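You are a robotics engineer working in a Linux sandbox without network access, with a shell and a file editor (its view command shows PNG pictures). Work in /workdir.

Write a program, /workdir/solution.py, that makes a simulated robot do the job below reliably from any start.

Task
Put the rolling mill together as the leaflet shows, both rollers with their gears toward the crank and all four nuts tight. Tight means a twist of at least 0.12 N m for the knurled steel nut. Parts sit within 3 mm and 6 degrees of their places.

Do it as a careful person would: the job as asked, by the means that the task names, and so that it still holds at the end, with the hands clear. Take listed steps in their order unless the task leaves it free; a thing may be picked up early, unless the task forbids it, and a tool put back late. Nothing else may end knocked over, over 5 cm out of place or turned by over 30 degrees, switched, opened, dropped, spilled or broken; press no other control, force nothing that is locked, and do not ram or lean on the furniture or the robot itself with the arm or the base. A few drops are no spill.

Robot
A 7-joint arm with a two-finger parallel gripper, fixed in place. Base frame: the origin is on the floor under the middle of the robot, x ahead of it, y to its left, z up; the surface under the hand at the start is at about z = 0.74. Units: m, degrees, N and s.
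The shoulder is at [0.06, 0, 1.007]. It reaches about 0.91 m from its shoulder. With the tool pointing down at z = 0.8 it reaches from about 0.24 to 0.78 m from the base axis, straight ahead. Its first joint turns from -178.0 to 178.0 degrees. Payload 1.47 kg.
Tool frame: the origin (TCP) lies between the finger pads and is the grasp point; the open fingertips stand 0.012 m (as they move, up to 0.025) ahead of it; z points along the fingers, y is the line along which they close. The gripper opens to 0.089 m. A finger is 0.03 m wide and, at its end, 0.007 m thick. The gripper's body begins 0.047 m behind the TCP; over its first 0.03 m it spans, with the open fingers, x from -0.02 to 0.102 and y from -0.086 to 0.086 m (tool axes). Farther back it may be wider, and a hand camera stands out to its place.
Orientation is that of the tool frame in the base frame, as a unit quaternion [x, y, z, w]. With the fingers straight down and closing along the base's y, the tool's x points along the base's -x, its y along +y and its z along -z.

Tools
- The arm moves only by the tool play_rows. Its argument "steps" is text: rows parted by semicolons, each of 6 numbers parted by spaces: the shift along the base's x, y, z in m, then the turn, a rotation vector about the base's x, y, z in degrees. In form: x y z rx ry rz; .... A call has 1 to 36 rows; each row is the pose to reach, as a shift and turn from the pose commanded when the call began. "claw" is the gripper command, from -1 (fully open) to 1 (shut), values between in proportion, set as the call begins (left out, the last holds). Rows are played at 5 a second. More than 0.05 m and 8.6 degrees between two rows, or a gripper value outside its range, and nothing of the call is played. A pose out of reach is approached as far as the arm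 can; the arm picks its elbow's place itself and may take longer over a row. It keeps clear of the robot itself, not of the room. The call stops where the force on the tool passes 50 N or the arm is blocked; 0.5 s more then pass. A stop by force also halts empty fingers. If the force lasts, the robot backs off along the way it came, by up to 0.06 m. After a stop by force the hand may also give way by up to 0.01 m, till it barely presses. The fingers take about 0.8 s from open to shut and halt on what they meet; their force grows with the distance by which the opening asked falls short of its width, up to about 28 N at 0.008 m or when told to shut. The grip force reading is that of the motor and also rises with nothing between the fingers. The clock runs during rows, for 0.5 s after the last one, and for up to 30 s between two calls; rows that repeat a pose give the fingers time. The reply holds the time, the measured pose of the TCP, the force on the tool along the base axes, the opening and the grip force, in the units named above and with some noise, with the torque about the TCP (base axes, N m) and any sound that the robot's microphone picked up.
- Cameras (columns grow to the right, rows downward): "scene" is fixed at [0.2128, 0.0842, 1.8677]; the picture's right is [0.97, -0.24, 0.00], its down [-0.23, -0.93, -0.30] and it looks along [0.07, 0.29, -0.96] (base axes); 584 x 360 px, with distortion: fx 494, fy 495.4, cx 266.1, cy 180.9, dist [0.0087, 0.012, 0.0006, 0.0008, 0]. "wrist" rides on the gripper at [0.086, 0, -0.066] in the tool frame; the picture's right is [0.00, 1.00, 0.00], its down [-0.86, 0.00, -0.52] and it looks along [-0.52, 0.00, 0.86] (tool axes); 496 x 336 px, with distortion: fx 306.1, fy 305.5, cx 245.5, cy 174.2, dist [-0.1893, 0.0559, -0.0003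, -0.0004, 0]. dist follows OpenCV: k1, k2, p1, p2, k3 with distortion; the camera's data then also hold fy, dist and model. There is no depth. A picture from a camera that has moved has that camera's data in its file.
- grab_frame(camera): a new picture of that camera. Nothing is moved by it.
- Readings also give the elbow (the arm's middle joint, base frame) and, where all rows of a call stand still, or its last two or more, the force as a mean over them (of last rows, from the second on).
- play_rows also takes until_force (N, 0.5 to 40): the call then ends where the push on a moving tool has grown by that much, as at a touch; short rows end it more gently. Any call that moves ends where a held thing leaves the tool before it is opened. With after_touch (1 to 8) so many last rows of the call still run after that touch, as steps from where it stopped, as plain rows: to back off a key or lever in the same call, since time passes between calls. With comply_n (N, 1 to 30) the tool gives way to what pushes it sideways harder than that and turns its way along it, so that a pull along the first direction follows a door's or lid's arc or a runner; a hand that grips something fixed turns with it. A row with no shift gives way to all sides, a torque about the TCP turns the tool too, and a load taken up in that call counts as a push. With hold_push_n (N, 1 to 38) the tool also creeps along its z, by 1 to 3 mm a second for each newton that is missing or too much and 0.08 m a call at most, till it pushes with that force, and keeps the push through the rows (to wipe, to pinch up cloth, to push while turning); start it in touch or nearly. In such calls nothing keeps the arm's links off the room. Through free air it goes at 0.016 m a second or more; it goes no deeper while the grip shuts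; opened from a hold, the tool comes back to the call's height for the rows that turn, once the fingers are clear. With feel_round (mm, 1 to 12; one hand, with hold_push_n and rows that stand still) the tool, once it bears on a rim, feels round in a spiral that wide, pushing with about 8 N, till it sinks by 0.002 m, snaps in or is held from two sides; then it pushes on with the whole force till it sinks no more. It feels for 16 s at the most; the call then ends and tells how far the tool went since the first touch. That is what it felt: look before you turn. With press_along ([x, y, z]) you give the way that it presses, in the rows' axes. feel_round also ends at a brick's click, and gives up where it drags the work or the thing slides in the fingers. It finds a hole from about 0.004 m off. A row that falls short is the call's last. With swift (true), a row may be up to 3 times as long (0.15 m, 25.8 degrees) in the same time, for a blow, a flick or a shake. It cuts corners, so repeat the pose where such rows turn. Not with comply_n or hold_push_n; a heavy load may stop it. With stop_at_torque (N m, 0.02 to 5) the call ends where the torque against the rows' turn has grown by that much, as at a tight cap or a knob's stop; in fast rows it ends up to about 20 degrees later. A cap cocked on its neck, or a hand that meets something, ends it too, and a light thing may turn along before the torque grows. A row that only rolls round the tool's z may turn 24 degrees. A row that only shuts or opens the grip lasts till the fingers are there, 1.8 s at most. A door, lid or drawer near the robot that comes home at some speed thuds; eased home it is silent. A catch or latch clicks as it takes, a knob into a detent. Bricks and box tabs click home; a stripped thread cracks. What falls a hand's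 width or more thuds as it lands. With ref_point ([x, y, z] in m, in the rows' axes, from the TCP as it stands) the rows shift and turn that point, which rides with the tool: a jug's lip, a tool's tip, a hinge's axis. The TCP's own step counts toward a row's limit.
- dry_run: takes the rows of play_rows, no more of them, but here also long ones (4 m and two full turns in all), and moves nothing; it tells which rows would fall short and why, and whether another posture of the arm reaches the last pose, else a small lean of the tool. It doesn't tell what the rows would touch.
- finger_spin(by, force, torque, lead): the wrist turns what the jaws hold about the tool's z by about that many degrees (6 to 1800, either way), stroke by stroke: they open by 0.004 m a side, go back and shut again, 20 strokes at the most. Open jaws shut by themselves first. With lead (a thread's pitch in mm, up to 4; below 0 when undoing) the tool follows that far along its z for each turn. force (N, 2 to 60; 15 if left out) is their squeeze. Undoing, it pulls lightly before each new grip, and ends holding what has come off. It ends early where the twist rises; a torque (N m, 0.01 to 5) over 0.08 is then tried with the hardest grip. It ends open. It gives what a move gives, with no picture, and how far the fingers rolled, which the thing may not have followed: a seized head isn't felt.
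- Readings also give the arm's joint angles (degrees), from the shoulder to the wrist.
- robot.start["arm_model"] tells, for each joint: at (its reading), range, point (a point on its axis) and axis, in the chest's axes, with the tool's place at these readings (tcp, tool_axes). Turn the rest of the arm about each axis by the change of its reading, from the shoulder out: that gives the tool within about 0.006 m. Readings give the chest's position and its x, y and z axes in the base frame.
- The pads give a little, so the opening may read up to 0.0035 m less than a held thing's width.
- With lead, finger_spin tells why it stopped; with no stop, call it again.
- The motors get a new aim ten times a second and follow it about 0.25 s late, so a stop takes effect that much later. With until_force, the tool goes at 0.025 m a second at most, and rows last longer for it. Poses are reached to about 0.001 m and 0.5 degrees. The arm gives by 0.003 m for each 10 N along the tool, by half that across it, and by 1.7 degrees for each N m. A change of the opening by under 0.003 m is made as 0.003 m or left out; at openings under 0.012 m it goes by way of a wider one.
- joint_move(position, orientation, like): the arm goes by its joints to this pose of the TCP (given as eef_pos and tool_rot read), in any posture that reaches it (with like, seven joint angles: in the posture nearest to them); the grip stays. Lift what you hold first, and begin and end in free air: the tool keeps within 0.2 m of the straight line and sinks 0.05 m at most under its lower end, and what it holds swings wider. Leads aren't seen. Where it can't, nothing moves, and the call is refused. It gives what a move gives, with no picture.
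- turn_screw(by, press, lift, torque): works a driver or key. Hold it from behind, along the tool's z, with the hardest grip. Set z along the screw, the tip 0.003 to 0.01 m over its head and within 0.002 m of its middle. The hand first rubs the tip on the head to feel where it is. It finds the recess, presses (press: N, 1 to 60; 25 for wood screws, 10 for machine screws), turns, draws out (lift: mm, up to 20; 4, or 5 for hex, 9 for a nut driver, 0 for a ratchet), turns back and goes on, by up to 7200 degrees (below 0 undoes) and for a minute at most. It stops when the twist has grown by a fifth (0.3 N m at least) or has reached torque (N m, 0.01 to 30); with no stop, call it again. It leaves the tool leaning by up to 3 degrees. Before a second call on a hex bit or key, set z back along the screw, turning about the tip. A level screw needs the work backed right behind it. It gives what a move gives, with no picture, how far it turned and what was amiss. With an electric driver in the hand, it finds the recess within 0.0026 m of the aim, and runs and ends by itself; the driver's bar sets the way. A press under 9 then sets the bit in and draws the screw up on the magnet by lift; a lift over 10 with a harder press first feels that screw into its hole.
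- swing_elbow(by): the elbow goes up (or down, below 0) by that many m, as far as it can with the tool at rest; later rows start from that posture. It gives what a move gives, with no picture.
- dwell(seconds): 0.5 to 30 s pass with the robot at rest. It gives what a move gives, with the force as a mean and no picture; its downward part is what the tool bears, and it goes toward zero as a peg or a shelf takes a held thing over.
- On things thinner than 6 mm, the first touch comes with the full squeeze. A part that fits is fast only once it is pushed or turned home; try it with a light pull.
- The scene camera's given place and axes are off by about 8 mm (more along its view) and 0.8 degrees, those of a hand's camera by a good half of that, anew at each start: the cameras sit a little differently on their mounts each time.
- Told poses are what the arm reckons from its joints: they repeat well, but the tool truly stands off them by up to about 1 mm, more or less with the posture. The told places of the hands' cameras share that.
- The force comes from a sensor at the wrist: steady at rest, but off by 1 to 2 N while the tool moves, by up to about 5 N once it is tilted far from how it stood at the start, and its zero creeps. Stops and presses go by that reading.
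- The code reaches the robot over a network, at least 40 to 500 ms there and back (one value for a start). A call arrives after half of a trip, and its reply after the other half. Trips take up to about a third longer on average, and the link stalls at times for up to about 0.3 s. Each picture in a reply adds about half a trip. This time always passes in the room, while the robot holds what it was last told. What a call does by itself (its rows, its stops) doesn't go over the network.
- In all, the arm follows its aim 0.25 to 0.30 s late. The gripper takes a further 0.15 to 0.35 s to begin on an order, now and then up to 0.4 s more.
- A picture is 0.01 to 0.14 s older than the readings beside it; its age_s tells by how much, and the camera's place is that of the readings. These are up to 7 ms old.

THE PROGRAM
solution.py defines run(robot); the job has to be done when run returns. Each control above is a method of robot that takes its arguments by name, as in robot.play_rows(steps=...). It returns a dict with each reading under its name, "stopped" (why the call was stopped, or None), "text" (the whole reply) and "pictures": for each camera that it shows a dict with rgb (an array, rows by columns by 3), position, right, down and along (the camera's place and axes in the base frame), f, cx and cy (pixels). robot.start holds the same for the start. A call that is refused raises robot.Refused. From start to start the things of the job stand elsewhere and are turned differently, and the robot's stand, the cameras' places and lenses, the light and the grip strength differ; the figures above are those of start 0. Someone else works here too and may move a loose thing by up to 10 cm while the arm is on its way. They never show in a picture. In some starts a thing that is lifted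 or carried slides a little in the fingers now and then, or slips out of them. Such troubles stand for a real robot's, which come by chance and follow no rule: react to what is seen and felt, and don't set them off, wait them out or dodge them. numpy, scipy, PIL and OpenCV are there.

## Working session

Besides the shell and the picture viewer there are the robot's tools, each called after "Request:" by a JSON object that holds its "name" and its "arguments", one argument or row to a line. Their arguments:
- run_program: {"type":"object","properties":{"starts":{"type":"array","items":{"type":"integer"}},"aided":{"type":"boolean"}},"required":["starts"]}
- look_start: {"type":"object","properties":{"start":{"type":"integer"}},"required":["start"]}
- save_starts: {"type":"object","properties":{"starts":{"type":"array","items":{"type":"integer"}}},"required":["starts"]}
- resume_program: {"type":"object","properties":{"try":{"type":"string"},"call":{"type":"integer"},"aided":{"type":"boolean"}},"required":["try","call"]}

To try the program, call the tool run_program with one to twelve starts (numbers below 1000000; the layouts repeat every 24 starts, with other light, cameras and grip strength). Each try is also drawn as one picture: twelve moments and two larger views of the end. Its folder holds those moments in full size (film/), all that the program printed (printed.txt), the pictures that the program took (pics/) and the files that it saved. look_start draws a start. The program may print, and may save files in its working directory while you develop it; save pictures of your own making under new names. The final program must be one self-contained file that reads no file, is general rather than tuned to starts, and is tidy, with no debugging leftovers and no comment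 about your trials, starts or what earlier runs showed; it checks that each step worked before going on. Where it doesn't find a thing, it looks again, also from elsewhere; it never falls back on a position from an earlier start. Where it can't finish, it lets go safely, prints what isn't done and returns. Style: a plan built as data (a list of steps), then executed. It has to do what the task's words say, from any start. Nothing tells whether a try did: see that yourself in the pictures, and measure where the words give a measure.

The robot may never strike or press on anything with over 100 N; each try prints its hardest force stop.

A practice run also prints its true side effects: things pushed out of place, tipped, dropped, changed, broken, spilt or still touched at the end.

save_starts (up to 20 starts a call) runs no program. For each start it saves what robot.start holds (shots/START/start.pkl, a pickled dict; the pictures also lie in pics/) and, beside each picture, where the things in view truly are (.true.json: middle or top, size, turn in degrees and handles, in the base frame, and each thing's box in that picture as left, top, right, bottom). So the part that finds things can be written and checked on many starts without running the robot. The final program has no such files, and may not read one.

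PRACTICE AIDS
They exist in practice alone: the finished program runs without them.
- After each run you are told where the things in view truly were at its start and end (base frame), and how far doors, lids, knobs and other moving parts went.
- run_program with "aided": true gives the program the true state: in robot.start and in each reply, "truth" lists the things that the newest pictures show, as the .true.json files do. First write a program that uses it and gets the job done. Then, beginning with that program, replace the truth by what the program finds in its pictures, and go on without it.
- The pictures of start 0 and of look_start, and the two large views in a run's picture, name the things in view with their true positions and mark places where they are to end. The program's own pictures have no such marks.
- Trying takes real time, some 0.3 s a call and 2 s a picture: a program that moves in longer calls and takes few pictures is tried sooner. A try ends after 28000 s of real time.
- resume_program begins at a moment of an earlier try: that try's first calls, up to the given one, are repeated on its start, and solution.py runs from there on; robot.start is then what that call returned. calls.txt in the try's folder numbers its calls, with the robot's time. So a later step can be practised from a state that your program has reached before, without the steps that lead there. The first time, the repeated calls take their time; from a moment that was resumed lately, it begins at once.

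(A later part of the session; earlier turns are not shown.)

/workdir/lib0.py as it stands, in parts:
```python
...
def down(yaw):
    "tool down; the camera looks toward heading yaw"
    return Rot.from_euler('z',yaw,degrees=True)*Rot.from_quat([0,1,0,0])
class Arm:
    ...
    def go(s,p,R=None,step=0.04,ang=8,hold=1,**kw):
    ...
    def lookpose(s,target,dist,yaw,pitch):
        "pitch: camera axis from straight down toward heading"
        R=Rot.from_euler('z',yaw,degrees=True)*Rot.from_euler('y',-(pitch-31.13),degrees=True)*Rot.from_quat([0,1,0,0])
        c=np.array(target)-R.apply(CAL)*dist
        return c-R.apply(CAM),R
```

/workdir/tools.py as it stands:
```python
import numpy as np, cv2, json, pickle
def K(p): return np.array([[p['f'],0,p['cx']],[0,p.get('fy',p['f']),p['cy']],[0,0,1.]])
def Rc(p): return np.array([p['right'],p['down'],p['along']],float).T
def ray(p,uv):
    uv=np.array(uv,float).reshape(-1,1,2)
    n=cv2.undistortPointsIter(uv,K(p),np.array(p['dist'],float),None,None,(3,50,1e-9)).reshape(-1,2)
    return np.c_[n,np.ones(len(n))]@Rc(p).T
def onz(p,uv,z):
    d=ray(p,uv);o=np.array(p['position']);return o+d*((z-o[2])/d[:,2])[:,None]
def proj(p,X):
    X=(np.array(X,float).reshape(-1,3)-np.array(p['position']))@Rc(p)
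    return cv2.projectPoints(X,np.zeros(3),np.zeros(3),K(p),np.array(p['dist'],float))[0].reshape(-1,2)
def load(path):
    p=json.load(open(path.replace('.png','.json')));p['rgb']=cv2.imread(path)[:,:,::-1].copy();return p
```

```bash
cd /workdir; ls runs/003_start0 runs/003_start0/pics; cat runs/003_start0/calls.txt | cut -c1-200 | head; cat > mont.py <<'E'
import sys,cv2,numpy as np
out,cols,sc=sys.argv[1],int(sys.argv[2]),float(sys.argv[3]); fs=sys.argv[4:]
import os
rot=os.environ.get('ROT')
ims=[]
for f in fs:
    im=cv2.imread(f)
    if rot: im=im[::-1,::-1].copy()
    im=cv2.resize(im,None,fx=sc,fy=sc,interpolation=cv2.INTER_CUBIC)
    cv2.putText(im,f.split('/')[-1][:-4],(3,14),0,0.5,(0,255,255),1)
    ims.append(im)
H=max(i.shape[0] for i in ims);W=max(i.shape[1] for i in ims)
ims=[cv2.copyMakeBorder(i,0,H-i.shape[0],0,W-i.shape[1],0) for i in ims]
while len(ims)%cols: ims.append(ims[0]*0)
cv2.imwrite(out,np.vstack([np.hstack(ims[i:i+cols]) for i in range(0,len(ims),cols)]))
E
ROT=1 python3 mont.py v/m.png 4 1 $(ls runs/003_start0/pics/*wrist.png | tail -12)
```

```text
runs/003_start0:
calls.txt
film
film.png
pics
printed.txt
solution.py

runs/003_start0/pics:
000_scene.json
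000_scene.png
000_wrist.json
000_wrist.png
002_wrist.json
002_wrist.png
003_scene.json
003_scene.png
005_wrist.json
005_wrist.png
007_wrist.json
007_wrist.png
010_wrist.json
010_wrist.png
012_wrist.json
012_wrist.png
015_wrist.json
015_wrist.png
017_wrist.json
017_wrist.png
019_wrist.json
019_wrist.png
022_wrist.json
022_wrist.png
024_wrist.json
024_wrist.png
026_wrist.json
026_wrist.png
029_wrist.json
029_wrist.png
031_wrist.json
031_wrist.png
1 2.9 s play_rows
2 3.1 s grab_frame
3 3.4 s grab_frame
4 6.0 s play_rows
5 6.2 s grab_frame
6 8.0 s play_rows
7 8.3 s grab_frame
8 10.7 s play_rows
9 10.9 s grab_frame
10 12.6 s play_rows
```

View /workdir/v/m.png

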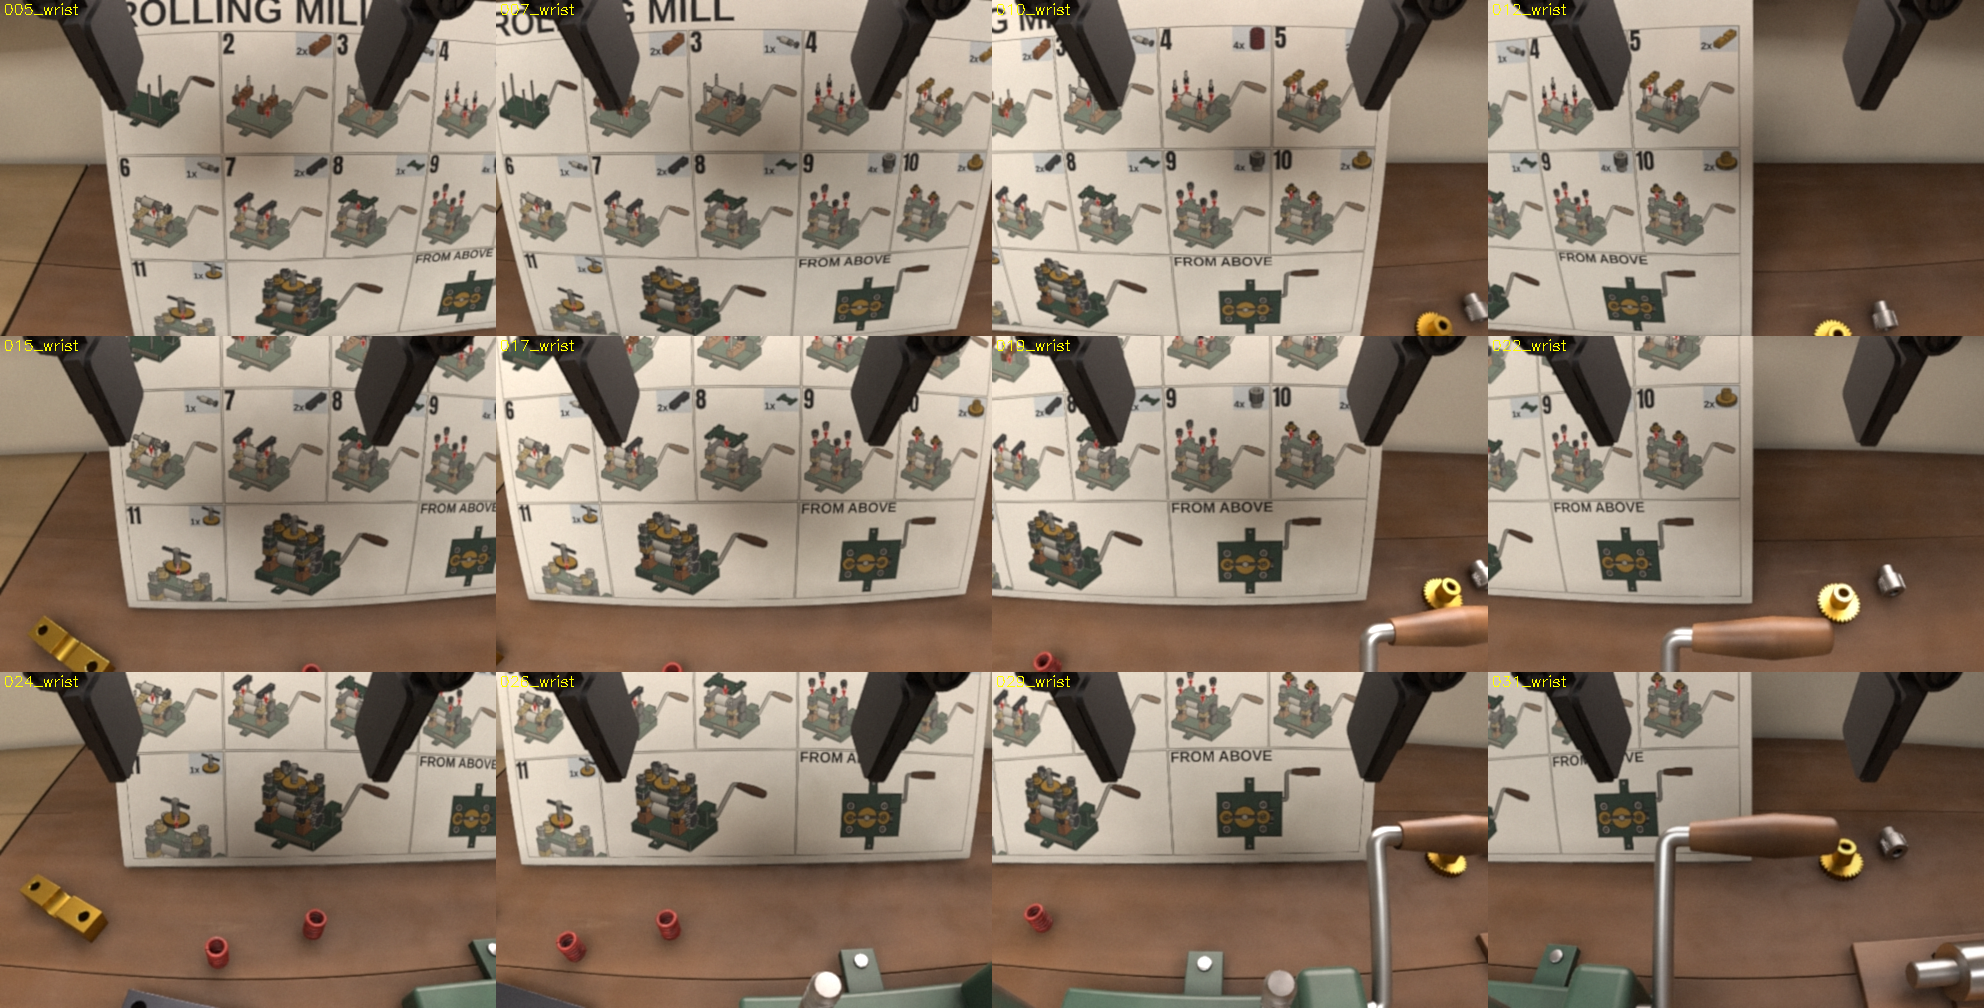

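```bash
cd /workdir; cat lib0.py > solution.py; cat >> solution.py <<'E'
def run(robot):
    a=Arm(robot)
    u=np.array([1,1,0])/2**.5; v=np.array([1,-1,0])/2**.5
    b=np.array([0.472,0.558,0.74]); up=u*0.18+np.array([0,0,0.21])
    def shot(t,d,yaw,pitch):
        p,R=a.lookpose(t,d,yaw,pitch)
        r=a.go(p,R)
        robot.grab_frame(camera='wrist')
    a.go([0.3,0.4,1.05],down(45))
    for t,d,yaw,pitch in [([0.288,0.197,0.75],0.11,45,31),([0.288,0.197,0.75],0.11,0,31),([0.288,0.197,0.75],0.11,-45,31),([0.288,0.197,0.75],0.14,-45,0),
        ([0.353,0.257,0.75],0.11,0,31),([0.193,0.344,0.752],0.17,45,31),([0.193,0.344,0.752],0.17,90,31),([0.168,0.445,0.748],0.13,90,31),([0.087,0.487,0.753],0.13,90,31),([0.08,0.607,0.753],0.13,90,31),([0.08,0.607,0.753],0.13,135,31),
        ([0.395,0.39,0.82],0.26,45,31),([0.395,0.39,0.82],0.24,0,31),([0.395,0.39,0.82],0.24,90,31),([0.395,0.39,0.82],0.24,45,0),
        ([0.544,0.296,0.752],0.24,0,31),([0.544,0.296,0.752],0.13,0,31),([0.524,0.155,0.752],0.11,0,31),([0.548,0.062,0.752],0.11,0,31),([0.654,0.019,0.766],0.15,0,31),([0.626,0.166,0.765],0.17,45,31),([0.626,0.166,0.765],0.17,-45,31)]:
        shot(t,d,yaw,pitch)
    a.go(a.p+[0,0,0.2])
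    for h in [0.8,0.5,0.25]:
        for w in [-0.15,-0.05,0.05,0.15]:
            if h<0.3 and w>0: continue
            shot(b+up*h+v*w,0.06 if h>0.3 else 0.09,45,40)
    a.go(a.p+[0,0,0.1])
E
```

```text
(no output)
```

Request:
{"name": "run_program", "arguments": {
  "starts": [0]
}}

```text
start 0: the program ran to its end; ended at 80 s after 67 calls; force stops 2, the hardest at 58 N; side effects: none; picture: runs/004_start0/film.png
truly, at the start (base frame, m): tall bronze bearing middle [0.004, 0.476, 0.753], turned 43.0 degrees; low brass bearing middle [0.285, 0.698, 0.748], turned -160.0 degrees; dark bearing cap middle [0.08, 0.607, 0.749], turned -3.0 degrees; tall bronze bearing middle [0.087, 0.487, 0.753], turned 13.0 degrees; low brass bearing middle [0.168, 0.445, 0.748], turned -36.0 degrees; dark bearing cap middle [0.309, 0.562, 0.749], turned -144.0 degrees; steel roller middle [0.626, 0.166, 0.765], turned 43.0 degrees; steel roller middle [0.678, 0.219, 0.765], turned 43.0 degrees; red spring middle [0.413, 0.552, 0.75], turned 142.0 degrees; red spring middle [0.351, 0.584, 0.75], turned -27.0 degrees; red spring middle [0.343, 0.447, 0.75], turned 171.0 degrees; red spring middle [0.353, 0.257, 0.75], turned 60.0 degrees; green top bridge middle [0.193, 0.344, 0.752], turned 133.0 degrees; small brass gear middle [0.7, 0.353, 0.752], turned -141.0 degrees; small brass gear middle [0.544, 0.296, 0.752], turned 156.0 degrees; large gear with handle middle [0.654, 0.019, 0.766], turned -149.0 degrees
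truly, at the end (base frame, m): tall bronze bearing middle [0.004, 0.476, 0.753], turned 43.0 degrees; low brass bearing middle [0.285, 0.698, 0.748], turned -160.0 degrees; dark bearing cap middle [0.08, 0.607, 0.749], turned -3.0 degrees; tall bronze bearing middle [0.087, 0.487, 0.753], turned 13.0 degrees; low brass bearing middle [0.168, 0.445, 0.748], turned -36.0 degrees; dark bearing cap middle [0.309, 0.562, 0.749], turned -144.0 degrees; steel roller middle [0.626, 0.166, 0.765], turned 43.0 degrees; steel roller middle [0.678, 0.219, 0.765], turned 43.0 degrees; red spring middle [0.413, 0.552, 0.75], turned 142.0 degrees; red spring middle [0.351, 0.584, 0.75], turned -27.0 degrees; red spring middle [0.343, 0.447, 0.75], turned 171.0 degrees; red spring middle [0.353, 0.257, 0.75], turned 60.0 degrees; green top bridge middle [0.193, 0.344, 0.752], turned 133.0 degrees; small brass gear middle [0.7, 0.353, 0.752], turned -141.0 degrees; small brass gear middle [0.544, 0.296, 0.752], turned 156.0 degrees; large gear with handle middle [0.658, -0.059, 0.766], turned 109.0 degrees
STOP stopped in row 9: the force on the tool passed its limit at 58 N (the readings are from after the stop); the commanded pose is now the measured one clock: 76.8
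eef_pos: [0.453, 0.3869, 0.8572]
tool_rot: [0.128, 0.99, 0.023, 0.05]
wrist_force: [2.7, -1.3, -0.3]
ft_torque: [0.11, 0.06, 0.14]
width: 0.0889
grip_force: 0.1
joint angles: [161.6, -72.4, -88.3, 106.8, -78.5, 84.5, -76.6]
elbow: [0.3411, -0.0379, 1.0969]
joints allow a turn about the tool's z of: [260.0, -100.0]
chest position: [-0.0002, -0.0002, 1.0071]
chest axes: [[1.0, 0.0004, -0.0001], [-0.0004, 1.0, 0.0001], [0.0001, -0.0001, 1.0]]
stops so far: 1, the hardest at 58 N
stopped in row 9: the force on the tool passed its limit at 58 N (the readings are from after the stop); the commanded pose is now the measured one
STOP stopped in row 3: the force on the tool passed its limit at 53 N (the readings are from after the stop); the commanded pose is now the measured one clock: 78.5
eef_pos: [0.4535, 0.4235, 0.8487]
tool_rot: [0.058, 0.997, 0.003, 0.053]
wrist_force: [-1.6, 0.8, 0.2]
ft_torque: [0.09, 0.09, -0.06]
width: 0.0889
grip_force: 0.1
joint angles: [170.6, -72.3, -91.4, 99.0, -78.8, 85.9, -84.2]
elbow: [0.344, 0.006, 1.095]
out of reach, approached as far as the arm can: row 3 (row 3: joint 1 at its end (1 is at the shoulder); short by 0.029 m and 6.0 degrees)
joints allow a turn about the tool's z of: [260.0, -90.0]
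chest position: [-0.0002, -0.0002, 1.0071]
chest axes: [[1.0, 0.0001, 0.0001], [-0.0001, 1.0, 0.0], [-0.0001, 0.0, 1.0]]
stops so far: 2, the hardest at 58 N
stopped in row 3: the force on the tool passed its limit at 53 N (the readings are from after the stop); the commanded pose is now the measured one
```

```bash
cd /workdir; F=($(ls runs/004_start0/pics/*wrist.png)); echo ${#F[@]}; ROT=1 python3 mont.py v/m.png 4 1 ${F[@]:1:12}; ROT=1 python3 mont.py v/m2.png 4 1 ${F[@]:13:10};  ROT=1 python3 mont.py v/m3.png 4 1 ${F[@]:23:10}
```

```text
33
```

View /workdir/v/m.png

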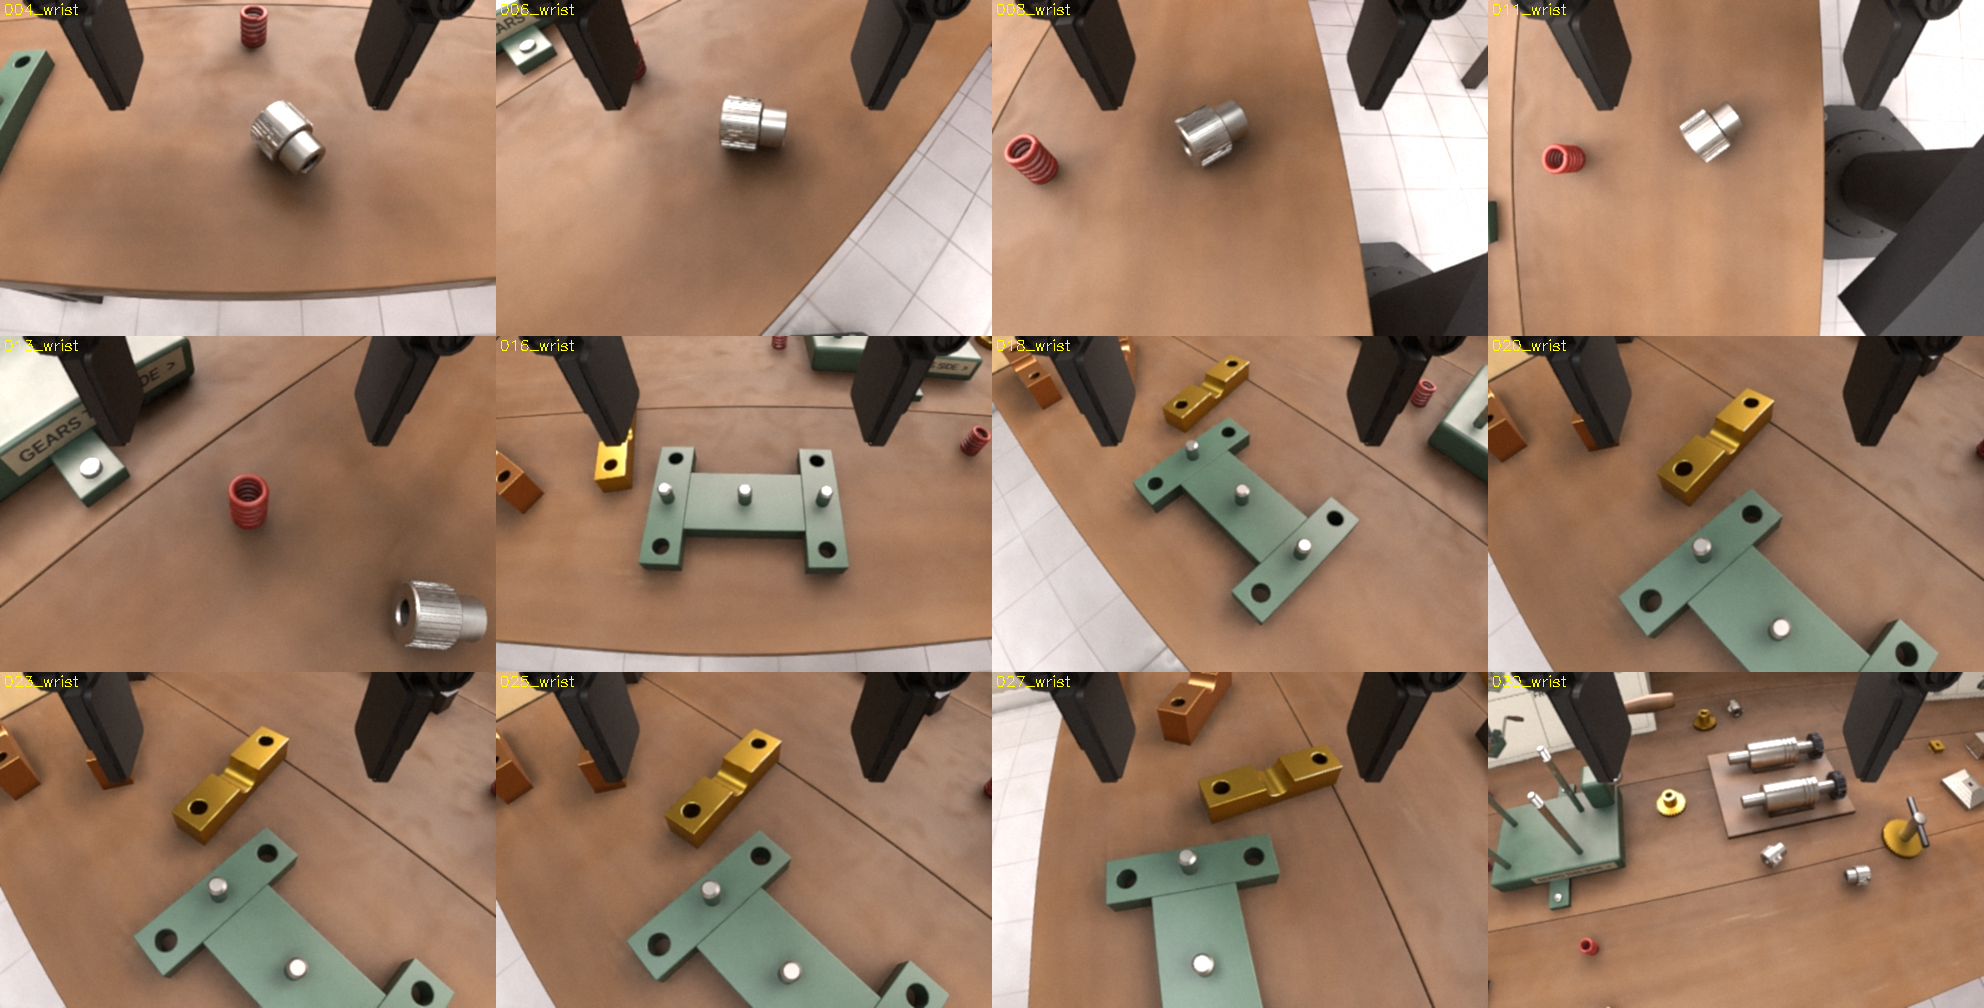

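View /workdir/v/m2.png

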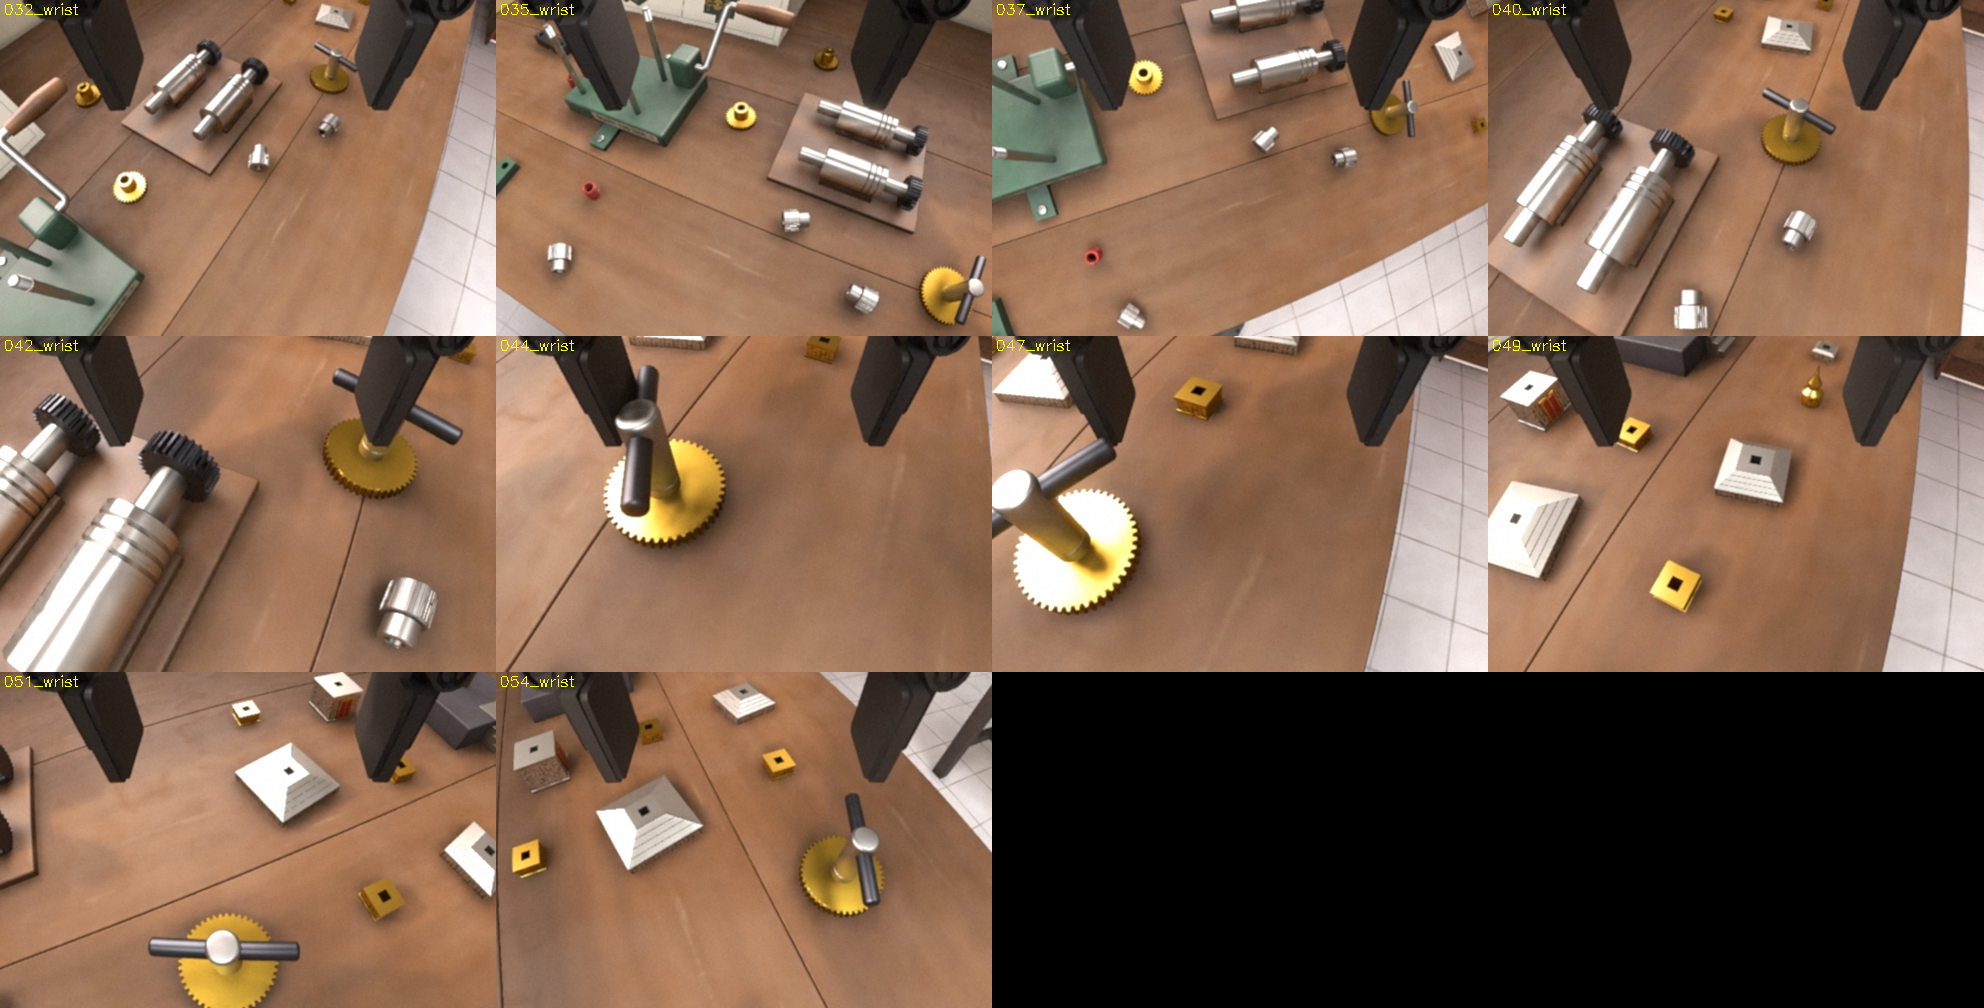

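View /workdir/v/m3.png

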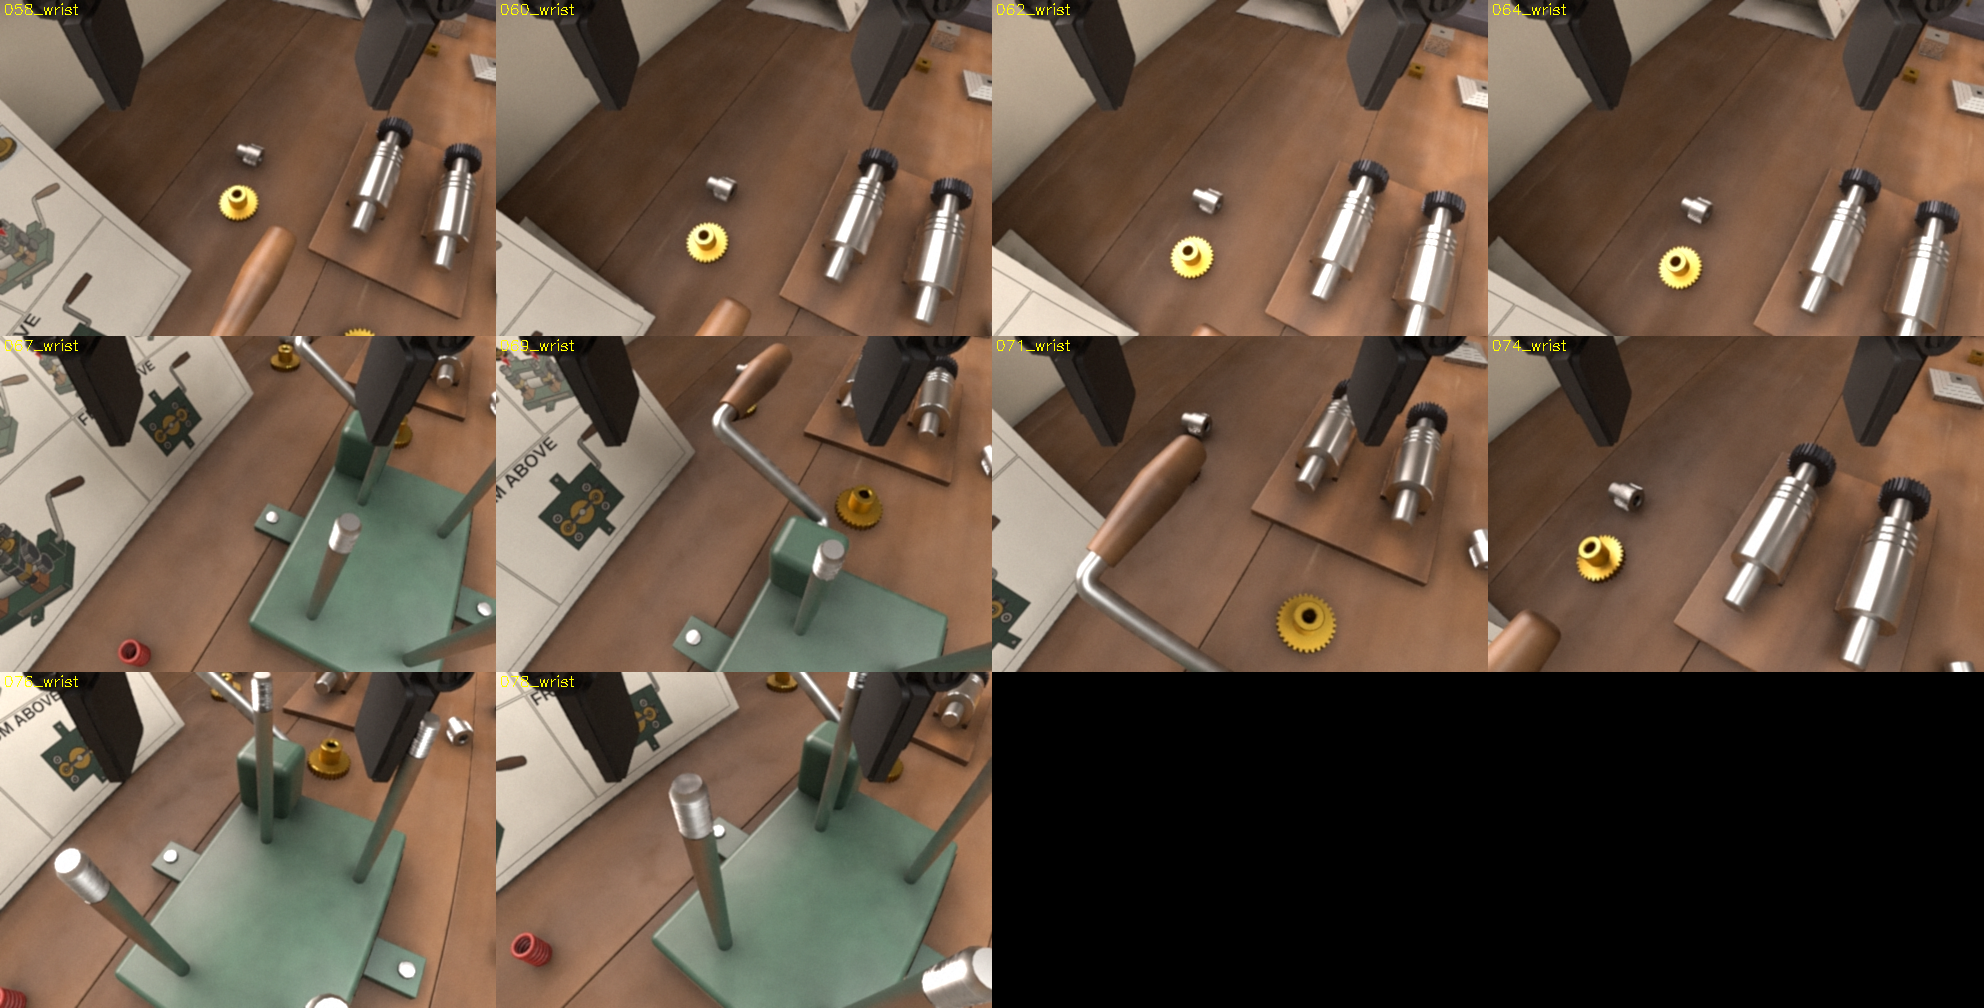

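```bash
cd /workdir; cat > kin.py <<'E'
import numpy as np, pickle
from scipy.spatial.transform import Rotation as Rot
def zero_model(m):
    pts=np.array(m['point'],float); ax=np.array(m['axis'],float); tcp=np.array(m['tcp']); T=np.array(m['tool_axes']).T
    for i in range(7):
        R=Rot.from_rotvec(-ax[i]/np.linalg.norm(ax[i])*np.radians(m['at'][i])).as_matrix()
        pts[i+1:]=(pts[i+1:]-pts[i])@R.T+pts[i]; ax[i+1:]=ax[i+1:]@R.T; tcp=R@(tcp-pts[i])+pts[i]; T=R@T
    return pts,ax,tcp,T
if __name__=='__main__':
    np.set_printoptions(precision=4,suppress=True)
    for s in [0,8]:
        m=pickle.load(open(f'shots/{s}/start.pkl','rb'))['arm_model']
        for x in zero_model(m): print(x)
E
python3 kin.py; python3 -c "
import cv2,numpy as np
a=cv2.imread('shots/2/pics/000_scene.png')[0:110,150:330]; b=cv2.imread('shots/8/pics/000_scene.png')[120:280,440:584]; c=cv2.imread('shots/7/pics/000_scene.png')[0:120,260:420]
o=np.zeros((800,2500,3),np.uint8);x=0
for i in (a,b,c):
    i=cv2.resize(i,None,fx=5,fy=5,interpolation=cv2.INTER_CUBIC); i=(255*(i/255.)**0.6).astype(np.uint8); o[:i.shape[0],x:x+i.shape[1]]=i;x+=i.shape[1]
cv2.imwrite('v/m.png',cv2.resize(o,None,fx=.6,fy=.6))
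"
```

```text
[[ 0.06    0.      0.    ]
 [ 0.06    0.      0.    ]
 [ 0.0599  0.      0.293 ]
 [ 0.1125 -0.      0.293 ]
 [ 0.0351 -0.      0.6355]
 [ 0.0351 -0.      0.6355]
 [-0.0409 -0.      0.7325]]
[[ 0.      0.      1.    ]
 [ 0.0001  1.      0.    ]
 [-0.0001  0.      1.    ]
 [ 0.0001  1.      0.    ]
 [-0.     -0.0001  1.    ]
 [ 0.0001  1.      0.    ]
 [-0.0001 -0.      1.    ]]
[-0.0409 -0.0001  0.8823]
[[-1.      0.     -0.0001]
 [-0.     -1.     -0.    ]
 [-0.0001  0.0001  1.    ]]
[[ 0.06    0.      0.    ]
 [ 0.06    0.      0.    ]
 [ 0.06    0.      0.293 ]
 [ 0.1125 -0.      0.293 ]
 [ 0.0351  0.0001  0.6355]
 [ 0.0351  0.0001  0.6355]
 [-0.0409  0.      0.7324]]
[[ 0.      0.      1.    ]
 [-0.0001  1.      0.    ]
 [-0.      0.0001  1.    ]
 [-0.0001  1.0001 -0.0001]
 [ 0.      0.0001  1.    ]
 [ 0.0001  1.     -0.0001]
 [ 0.0001  0.0001  1.    ]]
[-0.0409  0.0001  0.8822]
[[-1.     -0.      0.0001]
 [ 0.     -1.      0.0001]
 [ 0.0001  0.0001  1.    ]]
```

View /workdir/v/m.png

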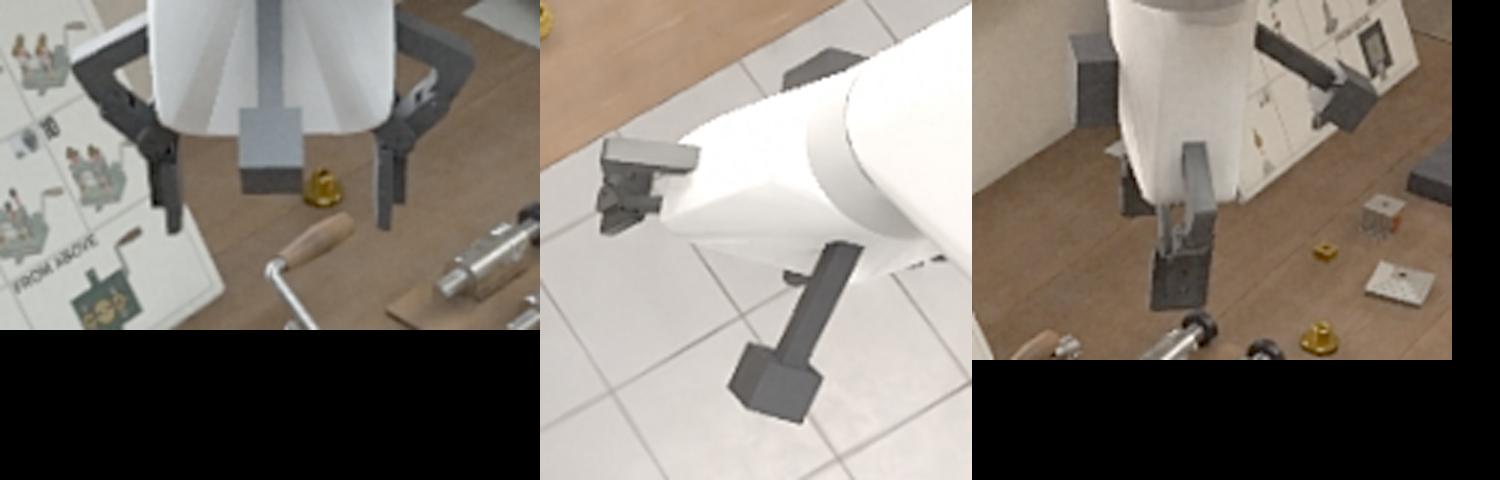

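```bash
cd /workdir; cat > lib0.py <<'E'
import numpy as np, cv2
from scipy.spatial.transform import Rotation as Rot
CAM=np.array([0.086,0,-0.066]); CAL=np.array([-0.517,0,0.856])
def rz(a): return Rot.from_euler('z',a,degrees=True).as_matrix()
def ry(a): return Rot.from_euler('y',a,degrees=True).as_matrix()
def rx(a): return Rot.from_euler('x',a,degrees=True).as_matrix()
def tool(yaw,tilt=0):
    "camera side toward yaw; tilt>0 lifts the camera side"
    return rz(yaw)@ry(-tilt)@np.diag([1.,-1,-1])
PTS=np.array([[.06,0,0],[.06,0,0],[.06,0,.293],[.1125,0,.293],[.035,0,.6355],[.035,0,.6355],[-.041,0,.7325]])+[0,0,1.007]
AX=np.array([[0,0,1],[0,1,0]]*4,float)[:7]; TCP0=np.array([-.041,0,.8823+1.007]); T0=np.diag([-1.,-1,1])
LO=np.array([-175,-116,-175,-3,-175,-95,-175.]);HI=np.array([175,118,175,181,175,178,175.])
def fk(q):
    R=np.eye(3);t=np.zeros(3);P=[];A=[]
    for i in range(7):
        P.append(R@PTS[i]+t);A.append(R@AX[i])
        c,s=np.cos(np.radians(q[i])),np.sin(np.radians(q[i]))
        Q=np.array([[c,-s,0],[s,c,0],[0,0,1]]) if i%2==0 else np.array([[c,0,s],[0,1,0],[-s,0,c]])
        t=t+R@(PTS[i]-Q@PTS[i]);R=R@Q
    return R@TCP0+t,R@T0,np.array(P),np.array(A)
def ik(p,R,q0=None):
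    w=p-R[:,2]*0.247
    az=np.degrees(np.arctan2(w[1],w[0]-.06))
    if q0 is None:
        q=np.array([az,10,0,100,0,60,0.]); _,R1,_,_=fk(q)
        x=R1.T@R[:,0]; q[6]=np.degrees(np.arctan2(x[1],x[0]))
    else: q=np.array(q0,float)
    for it in range(80):
        p1,R1,P,A=fk(q)
        e=np.r_[p-p1,0.3*Rot.from_matrix(R@R1.T).as_rotvec()]
        if np.linalg.norm(e)<1e-5: break
        J=np.r_[np.cross(A,p1-P).T,0.3*A.T]; J[:,2]=0
        d=np.degrees(J.T@np.linalg.solve(J@J.T+1e-4*np.eye(6),e)); q+=d*min(1,20/np.abs(d).max())
    q=(q+180)%360-180
    return q if np.linalg.norm(e)<1e-3 and (q>LO).all() and (q<HI).all() else None
class Arm:
    def __init__(s,robot):
        s.r=robot; s.last=robot.start; s.sync()
    def go(s,p,R=None,step=0.04,ang=8,hold=1,**kw):
        R=s.R if R is None else R
        p=np.array(p,float)
        while True:
            d=p-s.p; rv=Rot.from_matrix(R@s.R.T).as_rotvec(degrees=True)
            n=int(max(1,np.ceil(np.linalg.norm(d)/step),np.ceil(np.linalg.norm(rv)/ang)))
            m=min(n,33)
            rows=[np.r_[d,rv]*(i+1)/n for i in range(m)]
            rows+= [rows[-1]]*hold
            s.last=s.r.play_rows(steps=';'.join(' '.join('%.5f'%x for x in r) for r in rows),**kw)
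            s.p=s.p+rows[-1][:3]; s.R=Rot.from_rotvec(rows[-1][3:],degrees=True).as_matrix()@s.R
            if s.last['stopped'] or 'out of reach' in s.last['text']:
                print('STOP',s.last['stopped'],s.last['text']); s.sync(); return s.last
            if m==n: return s.last
    def sync(s):
        s.p=np.array(s.last['eef_pos']); s.R=Rot.from_quat(s.last['tool_rot']).as_matrix()
    def jm(s,p,R):
        q=ik(np.array(p),R)
        if q is None: print('no ik',p); return False
        try:
            s.last=s.r.joint_move(position=[float(x) for x in p],orientation=[float(x) for x in Rot.from_matrix(R).as_quat()],like=[float(x) for x in q])
        except s.r.Refused as e:
            print('refused',e); return False
        s.p=np.array(p,float); s.R=R
        print('jm',np.round(p,4),np.round(q,1),s.last['eef_pos'],s.last['joint angles'],s.last['clock'],s.last['stopped'])
        return True
    def lookpose(s,target,dist,yaw,tilt=0):
        R=tool(yaw,tilt)
        c=np.array(target)-R@CAL*dist
        return c-R@CAM,R
E
python3 -c "
from lib0 import *
from tools import *
s=pickle.load(open('shots/3/start.pkl','rb'))
print(fk(s['arm_model']['at'])[:2],s['eef_pos'])
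p=s['pictures']['wrist']
print(onz(p,[[226,131],[285,131],[226,170],[285,170],[209,181],[296,117]],0.76))
print(onz(p,[[214,231],[410,237]],0.74))
print(onz(p,[[113,74],[191,109],[25,128]],0.75))
for t in json.load(open('shots/3/pics/000_scene.true.json'))['things']: print(t['name'],t['centre'],t['yaw'])
for t in [0,30,60,90]:
  print(t,ik(np.array([.5,0,.9]),tool(0,t)),ik(np.array([.5,0,.9]),tool(-90,t)))
"

```

```text
(array([ 0.38302575, -0.08081962,  1.13549239]), array([[-9.99998075e-01,  1.33067745e-04, -1.95786444e-03],
       [ 1.31218886e-04,  9.99999545e-01,  9.44422132e-04],
       [ 1.95798922e-03,  9.44163405e-04, -9.99997637e-01]])) [0.3831, -0.0808, 1.1355]
[[ 0.48341601 -0.10933568  0.76      ]
 [ 0.48328826 -0.01721735  0.76      ]
 [ 0.55390723 -0.11150781  0.76      ]
 [ 0.55398737 -0.01269595  0.76      ]
 [ 0.5756882  -0.14136059  0.76      ]
 [ 0.45987265 -0.00165199  0.76      ]]
[[ 0.70697864 -0.14180629  0.74      ]
 [ 0.73407996  0.27855959  0.74      ]]
[[ 0.39140257 -0.27866325  0.75      ]
 [ 0.45027659 -0.16316091  0.75      ]
 [ 0.47409498 -0.46167256  0.75      ]]
tall bronze bearing [0.536, 0.261, 0.753] -119.0
low brass bearing [0.509, 0.149, 0.748] 79.0
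dark bearing cap [0.603, 0.145, 0.749] -147.0
tall bronze bearing [0.433, 0.286, 0.753] -143.0
low brass bearing [0.365, 0.21, 0.748] -175.0
dark bearing cap [0.407, 0.116, 0.749] -96.0
steel roller [0.51, -0.375, 0.765] -2.0
steel roller [0.584, -0.375, 0.765] -2.0
red spring [0.653, 0.057, 0.75] 1.0
red spring [0.428, 0.168, 0.75] 14.0
red spring [0.545, 0.012, 0.75] -118.0
red spring [0.539, 0.094, 0.75] 38.0
green top bridge [0.404, -0.003, 0.752] -64.0
small brass gear [0.417, -0.355, 0.752] -143.0
small brass gear [0.464, -0.22, 0.752] 23.0
large gear with handle [0.342, -0.187, 0.766] -126.0
0 [  0.          -0.80718003   0.         129.55224535   0.
  51.25492388   0.        ] [  0.          -0.80718003   0.         129.55224535   0.
  51.25492388  90.        ]
30 [  0.         -13.21208185   0.         156.55870438   0.
   6.65329412   0.        ] [ 13.1941786    4.24841346   0.         125.82718715 -33.47580122
  61.95157746 122.42019873]
60 [  0.           6.12127514   0.         169.26125938   0.
 -55.38256806   0.        ] [ 25.14931139  18.11460688   0.         118.27618097 -52.05099288
  83.78951165 141.09468452]
90 None [ 31.50576908  37.09880872   0.         109.40287289 -62.92719005
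 106.76325124 150.56482837]
```

```bash
cd /workdir; cat lib0.py > solution.py; cat >> solution.py <<'E'
import pickle
def run(robot):
    a=Arm(robot); log=[]
    def shot(t,d,yaw,tilt=0,jm=True):
        p,R=a.lookpose(t,d,yaw,tilt)
        if jm:
            if not a.jm(p,R): return
        else: a.go(p,R)
        a.go(p,R)
        r=robot.grab_frame(camera='wrist')
        log.append(dict(last={k:v for k,v in a.last.items() if k!='pictures'},pic=r['pictures']['wrist']))
    M=np.array([0.52,-0.062,0.84])
    a.jm([0.42,0,1.1],tool(90))
    for yaw,d,tilt in [(90,.22,0),(135,.22,0),(45,.22,0),(0,.22,0),(0,.22,31),(-45,.22,0),(-90,.22,0),(-135,.22,0),(-90,.3,0),(-90,.2,31),(90,.2,31),(90,.2,-15)]:
        shot(M,d,yaw,tilt)
    a.jm([0.42,0,1.05],tool(90))
    for t,yaw in [([0.509,0.149,0.75],90),([0.536,0.261,0.753],90),([0.603,0.145,0.749],90),([0.404,-0.003,0.752],90)]:
        a.go(a.p+[0,0,.12]); 
        p,R=a.lookpose(t,.15,yaw); a.go(p+[0,0,.12],R)
        shot(t,.15,yaw,0,False); shot(t,.15,yaw+45,0,False); shot(t,.17,yaw+45,-15,False)
    a.go(a.p+[0,0,.2]); a.jm([0.4,-.3,1.0],tool(-90))
    for t in [[0.391,-0.279,0.75],[0.417,-0.355,0.752],[0.51,-0.375,0.775]]:
        for yaw,tilt in [(-90,0),(-135,0),(-135,-15)]:
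            shot(t,.15,yaw,tilt,False)
    a.go(a.p+[0,0,.2]); a.jm([0.55,0.05,1.0],tool(0,45))
    # leaflet
    for x,z in [(.76,.87),(.73,.82)]:
        for y in [-.09,0,.09,.18]:
            a.go([x-.03,y,z+.06],tool(0,65)); r=robot.grab_frame(camera='wrist')
        break
    a.go([0.5,0.1,1.05],tool(0,0))
    for c in [-1,-0.5,0,0.5,1]:
        a.go(a.p,claw=c,hold=5); print(c,a.last['width']);r=robot.grab_frame(camera='wrist')
        log.append(dict(last={k:v for k,v in a.last.items() if k!='pictures'},pic=r['pictures']['wrist']))
    pickle.dump(log,open('log.pkl','wb'))
E
```

```text
(no output)
```

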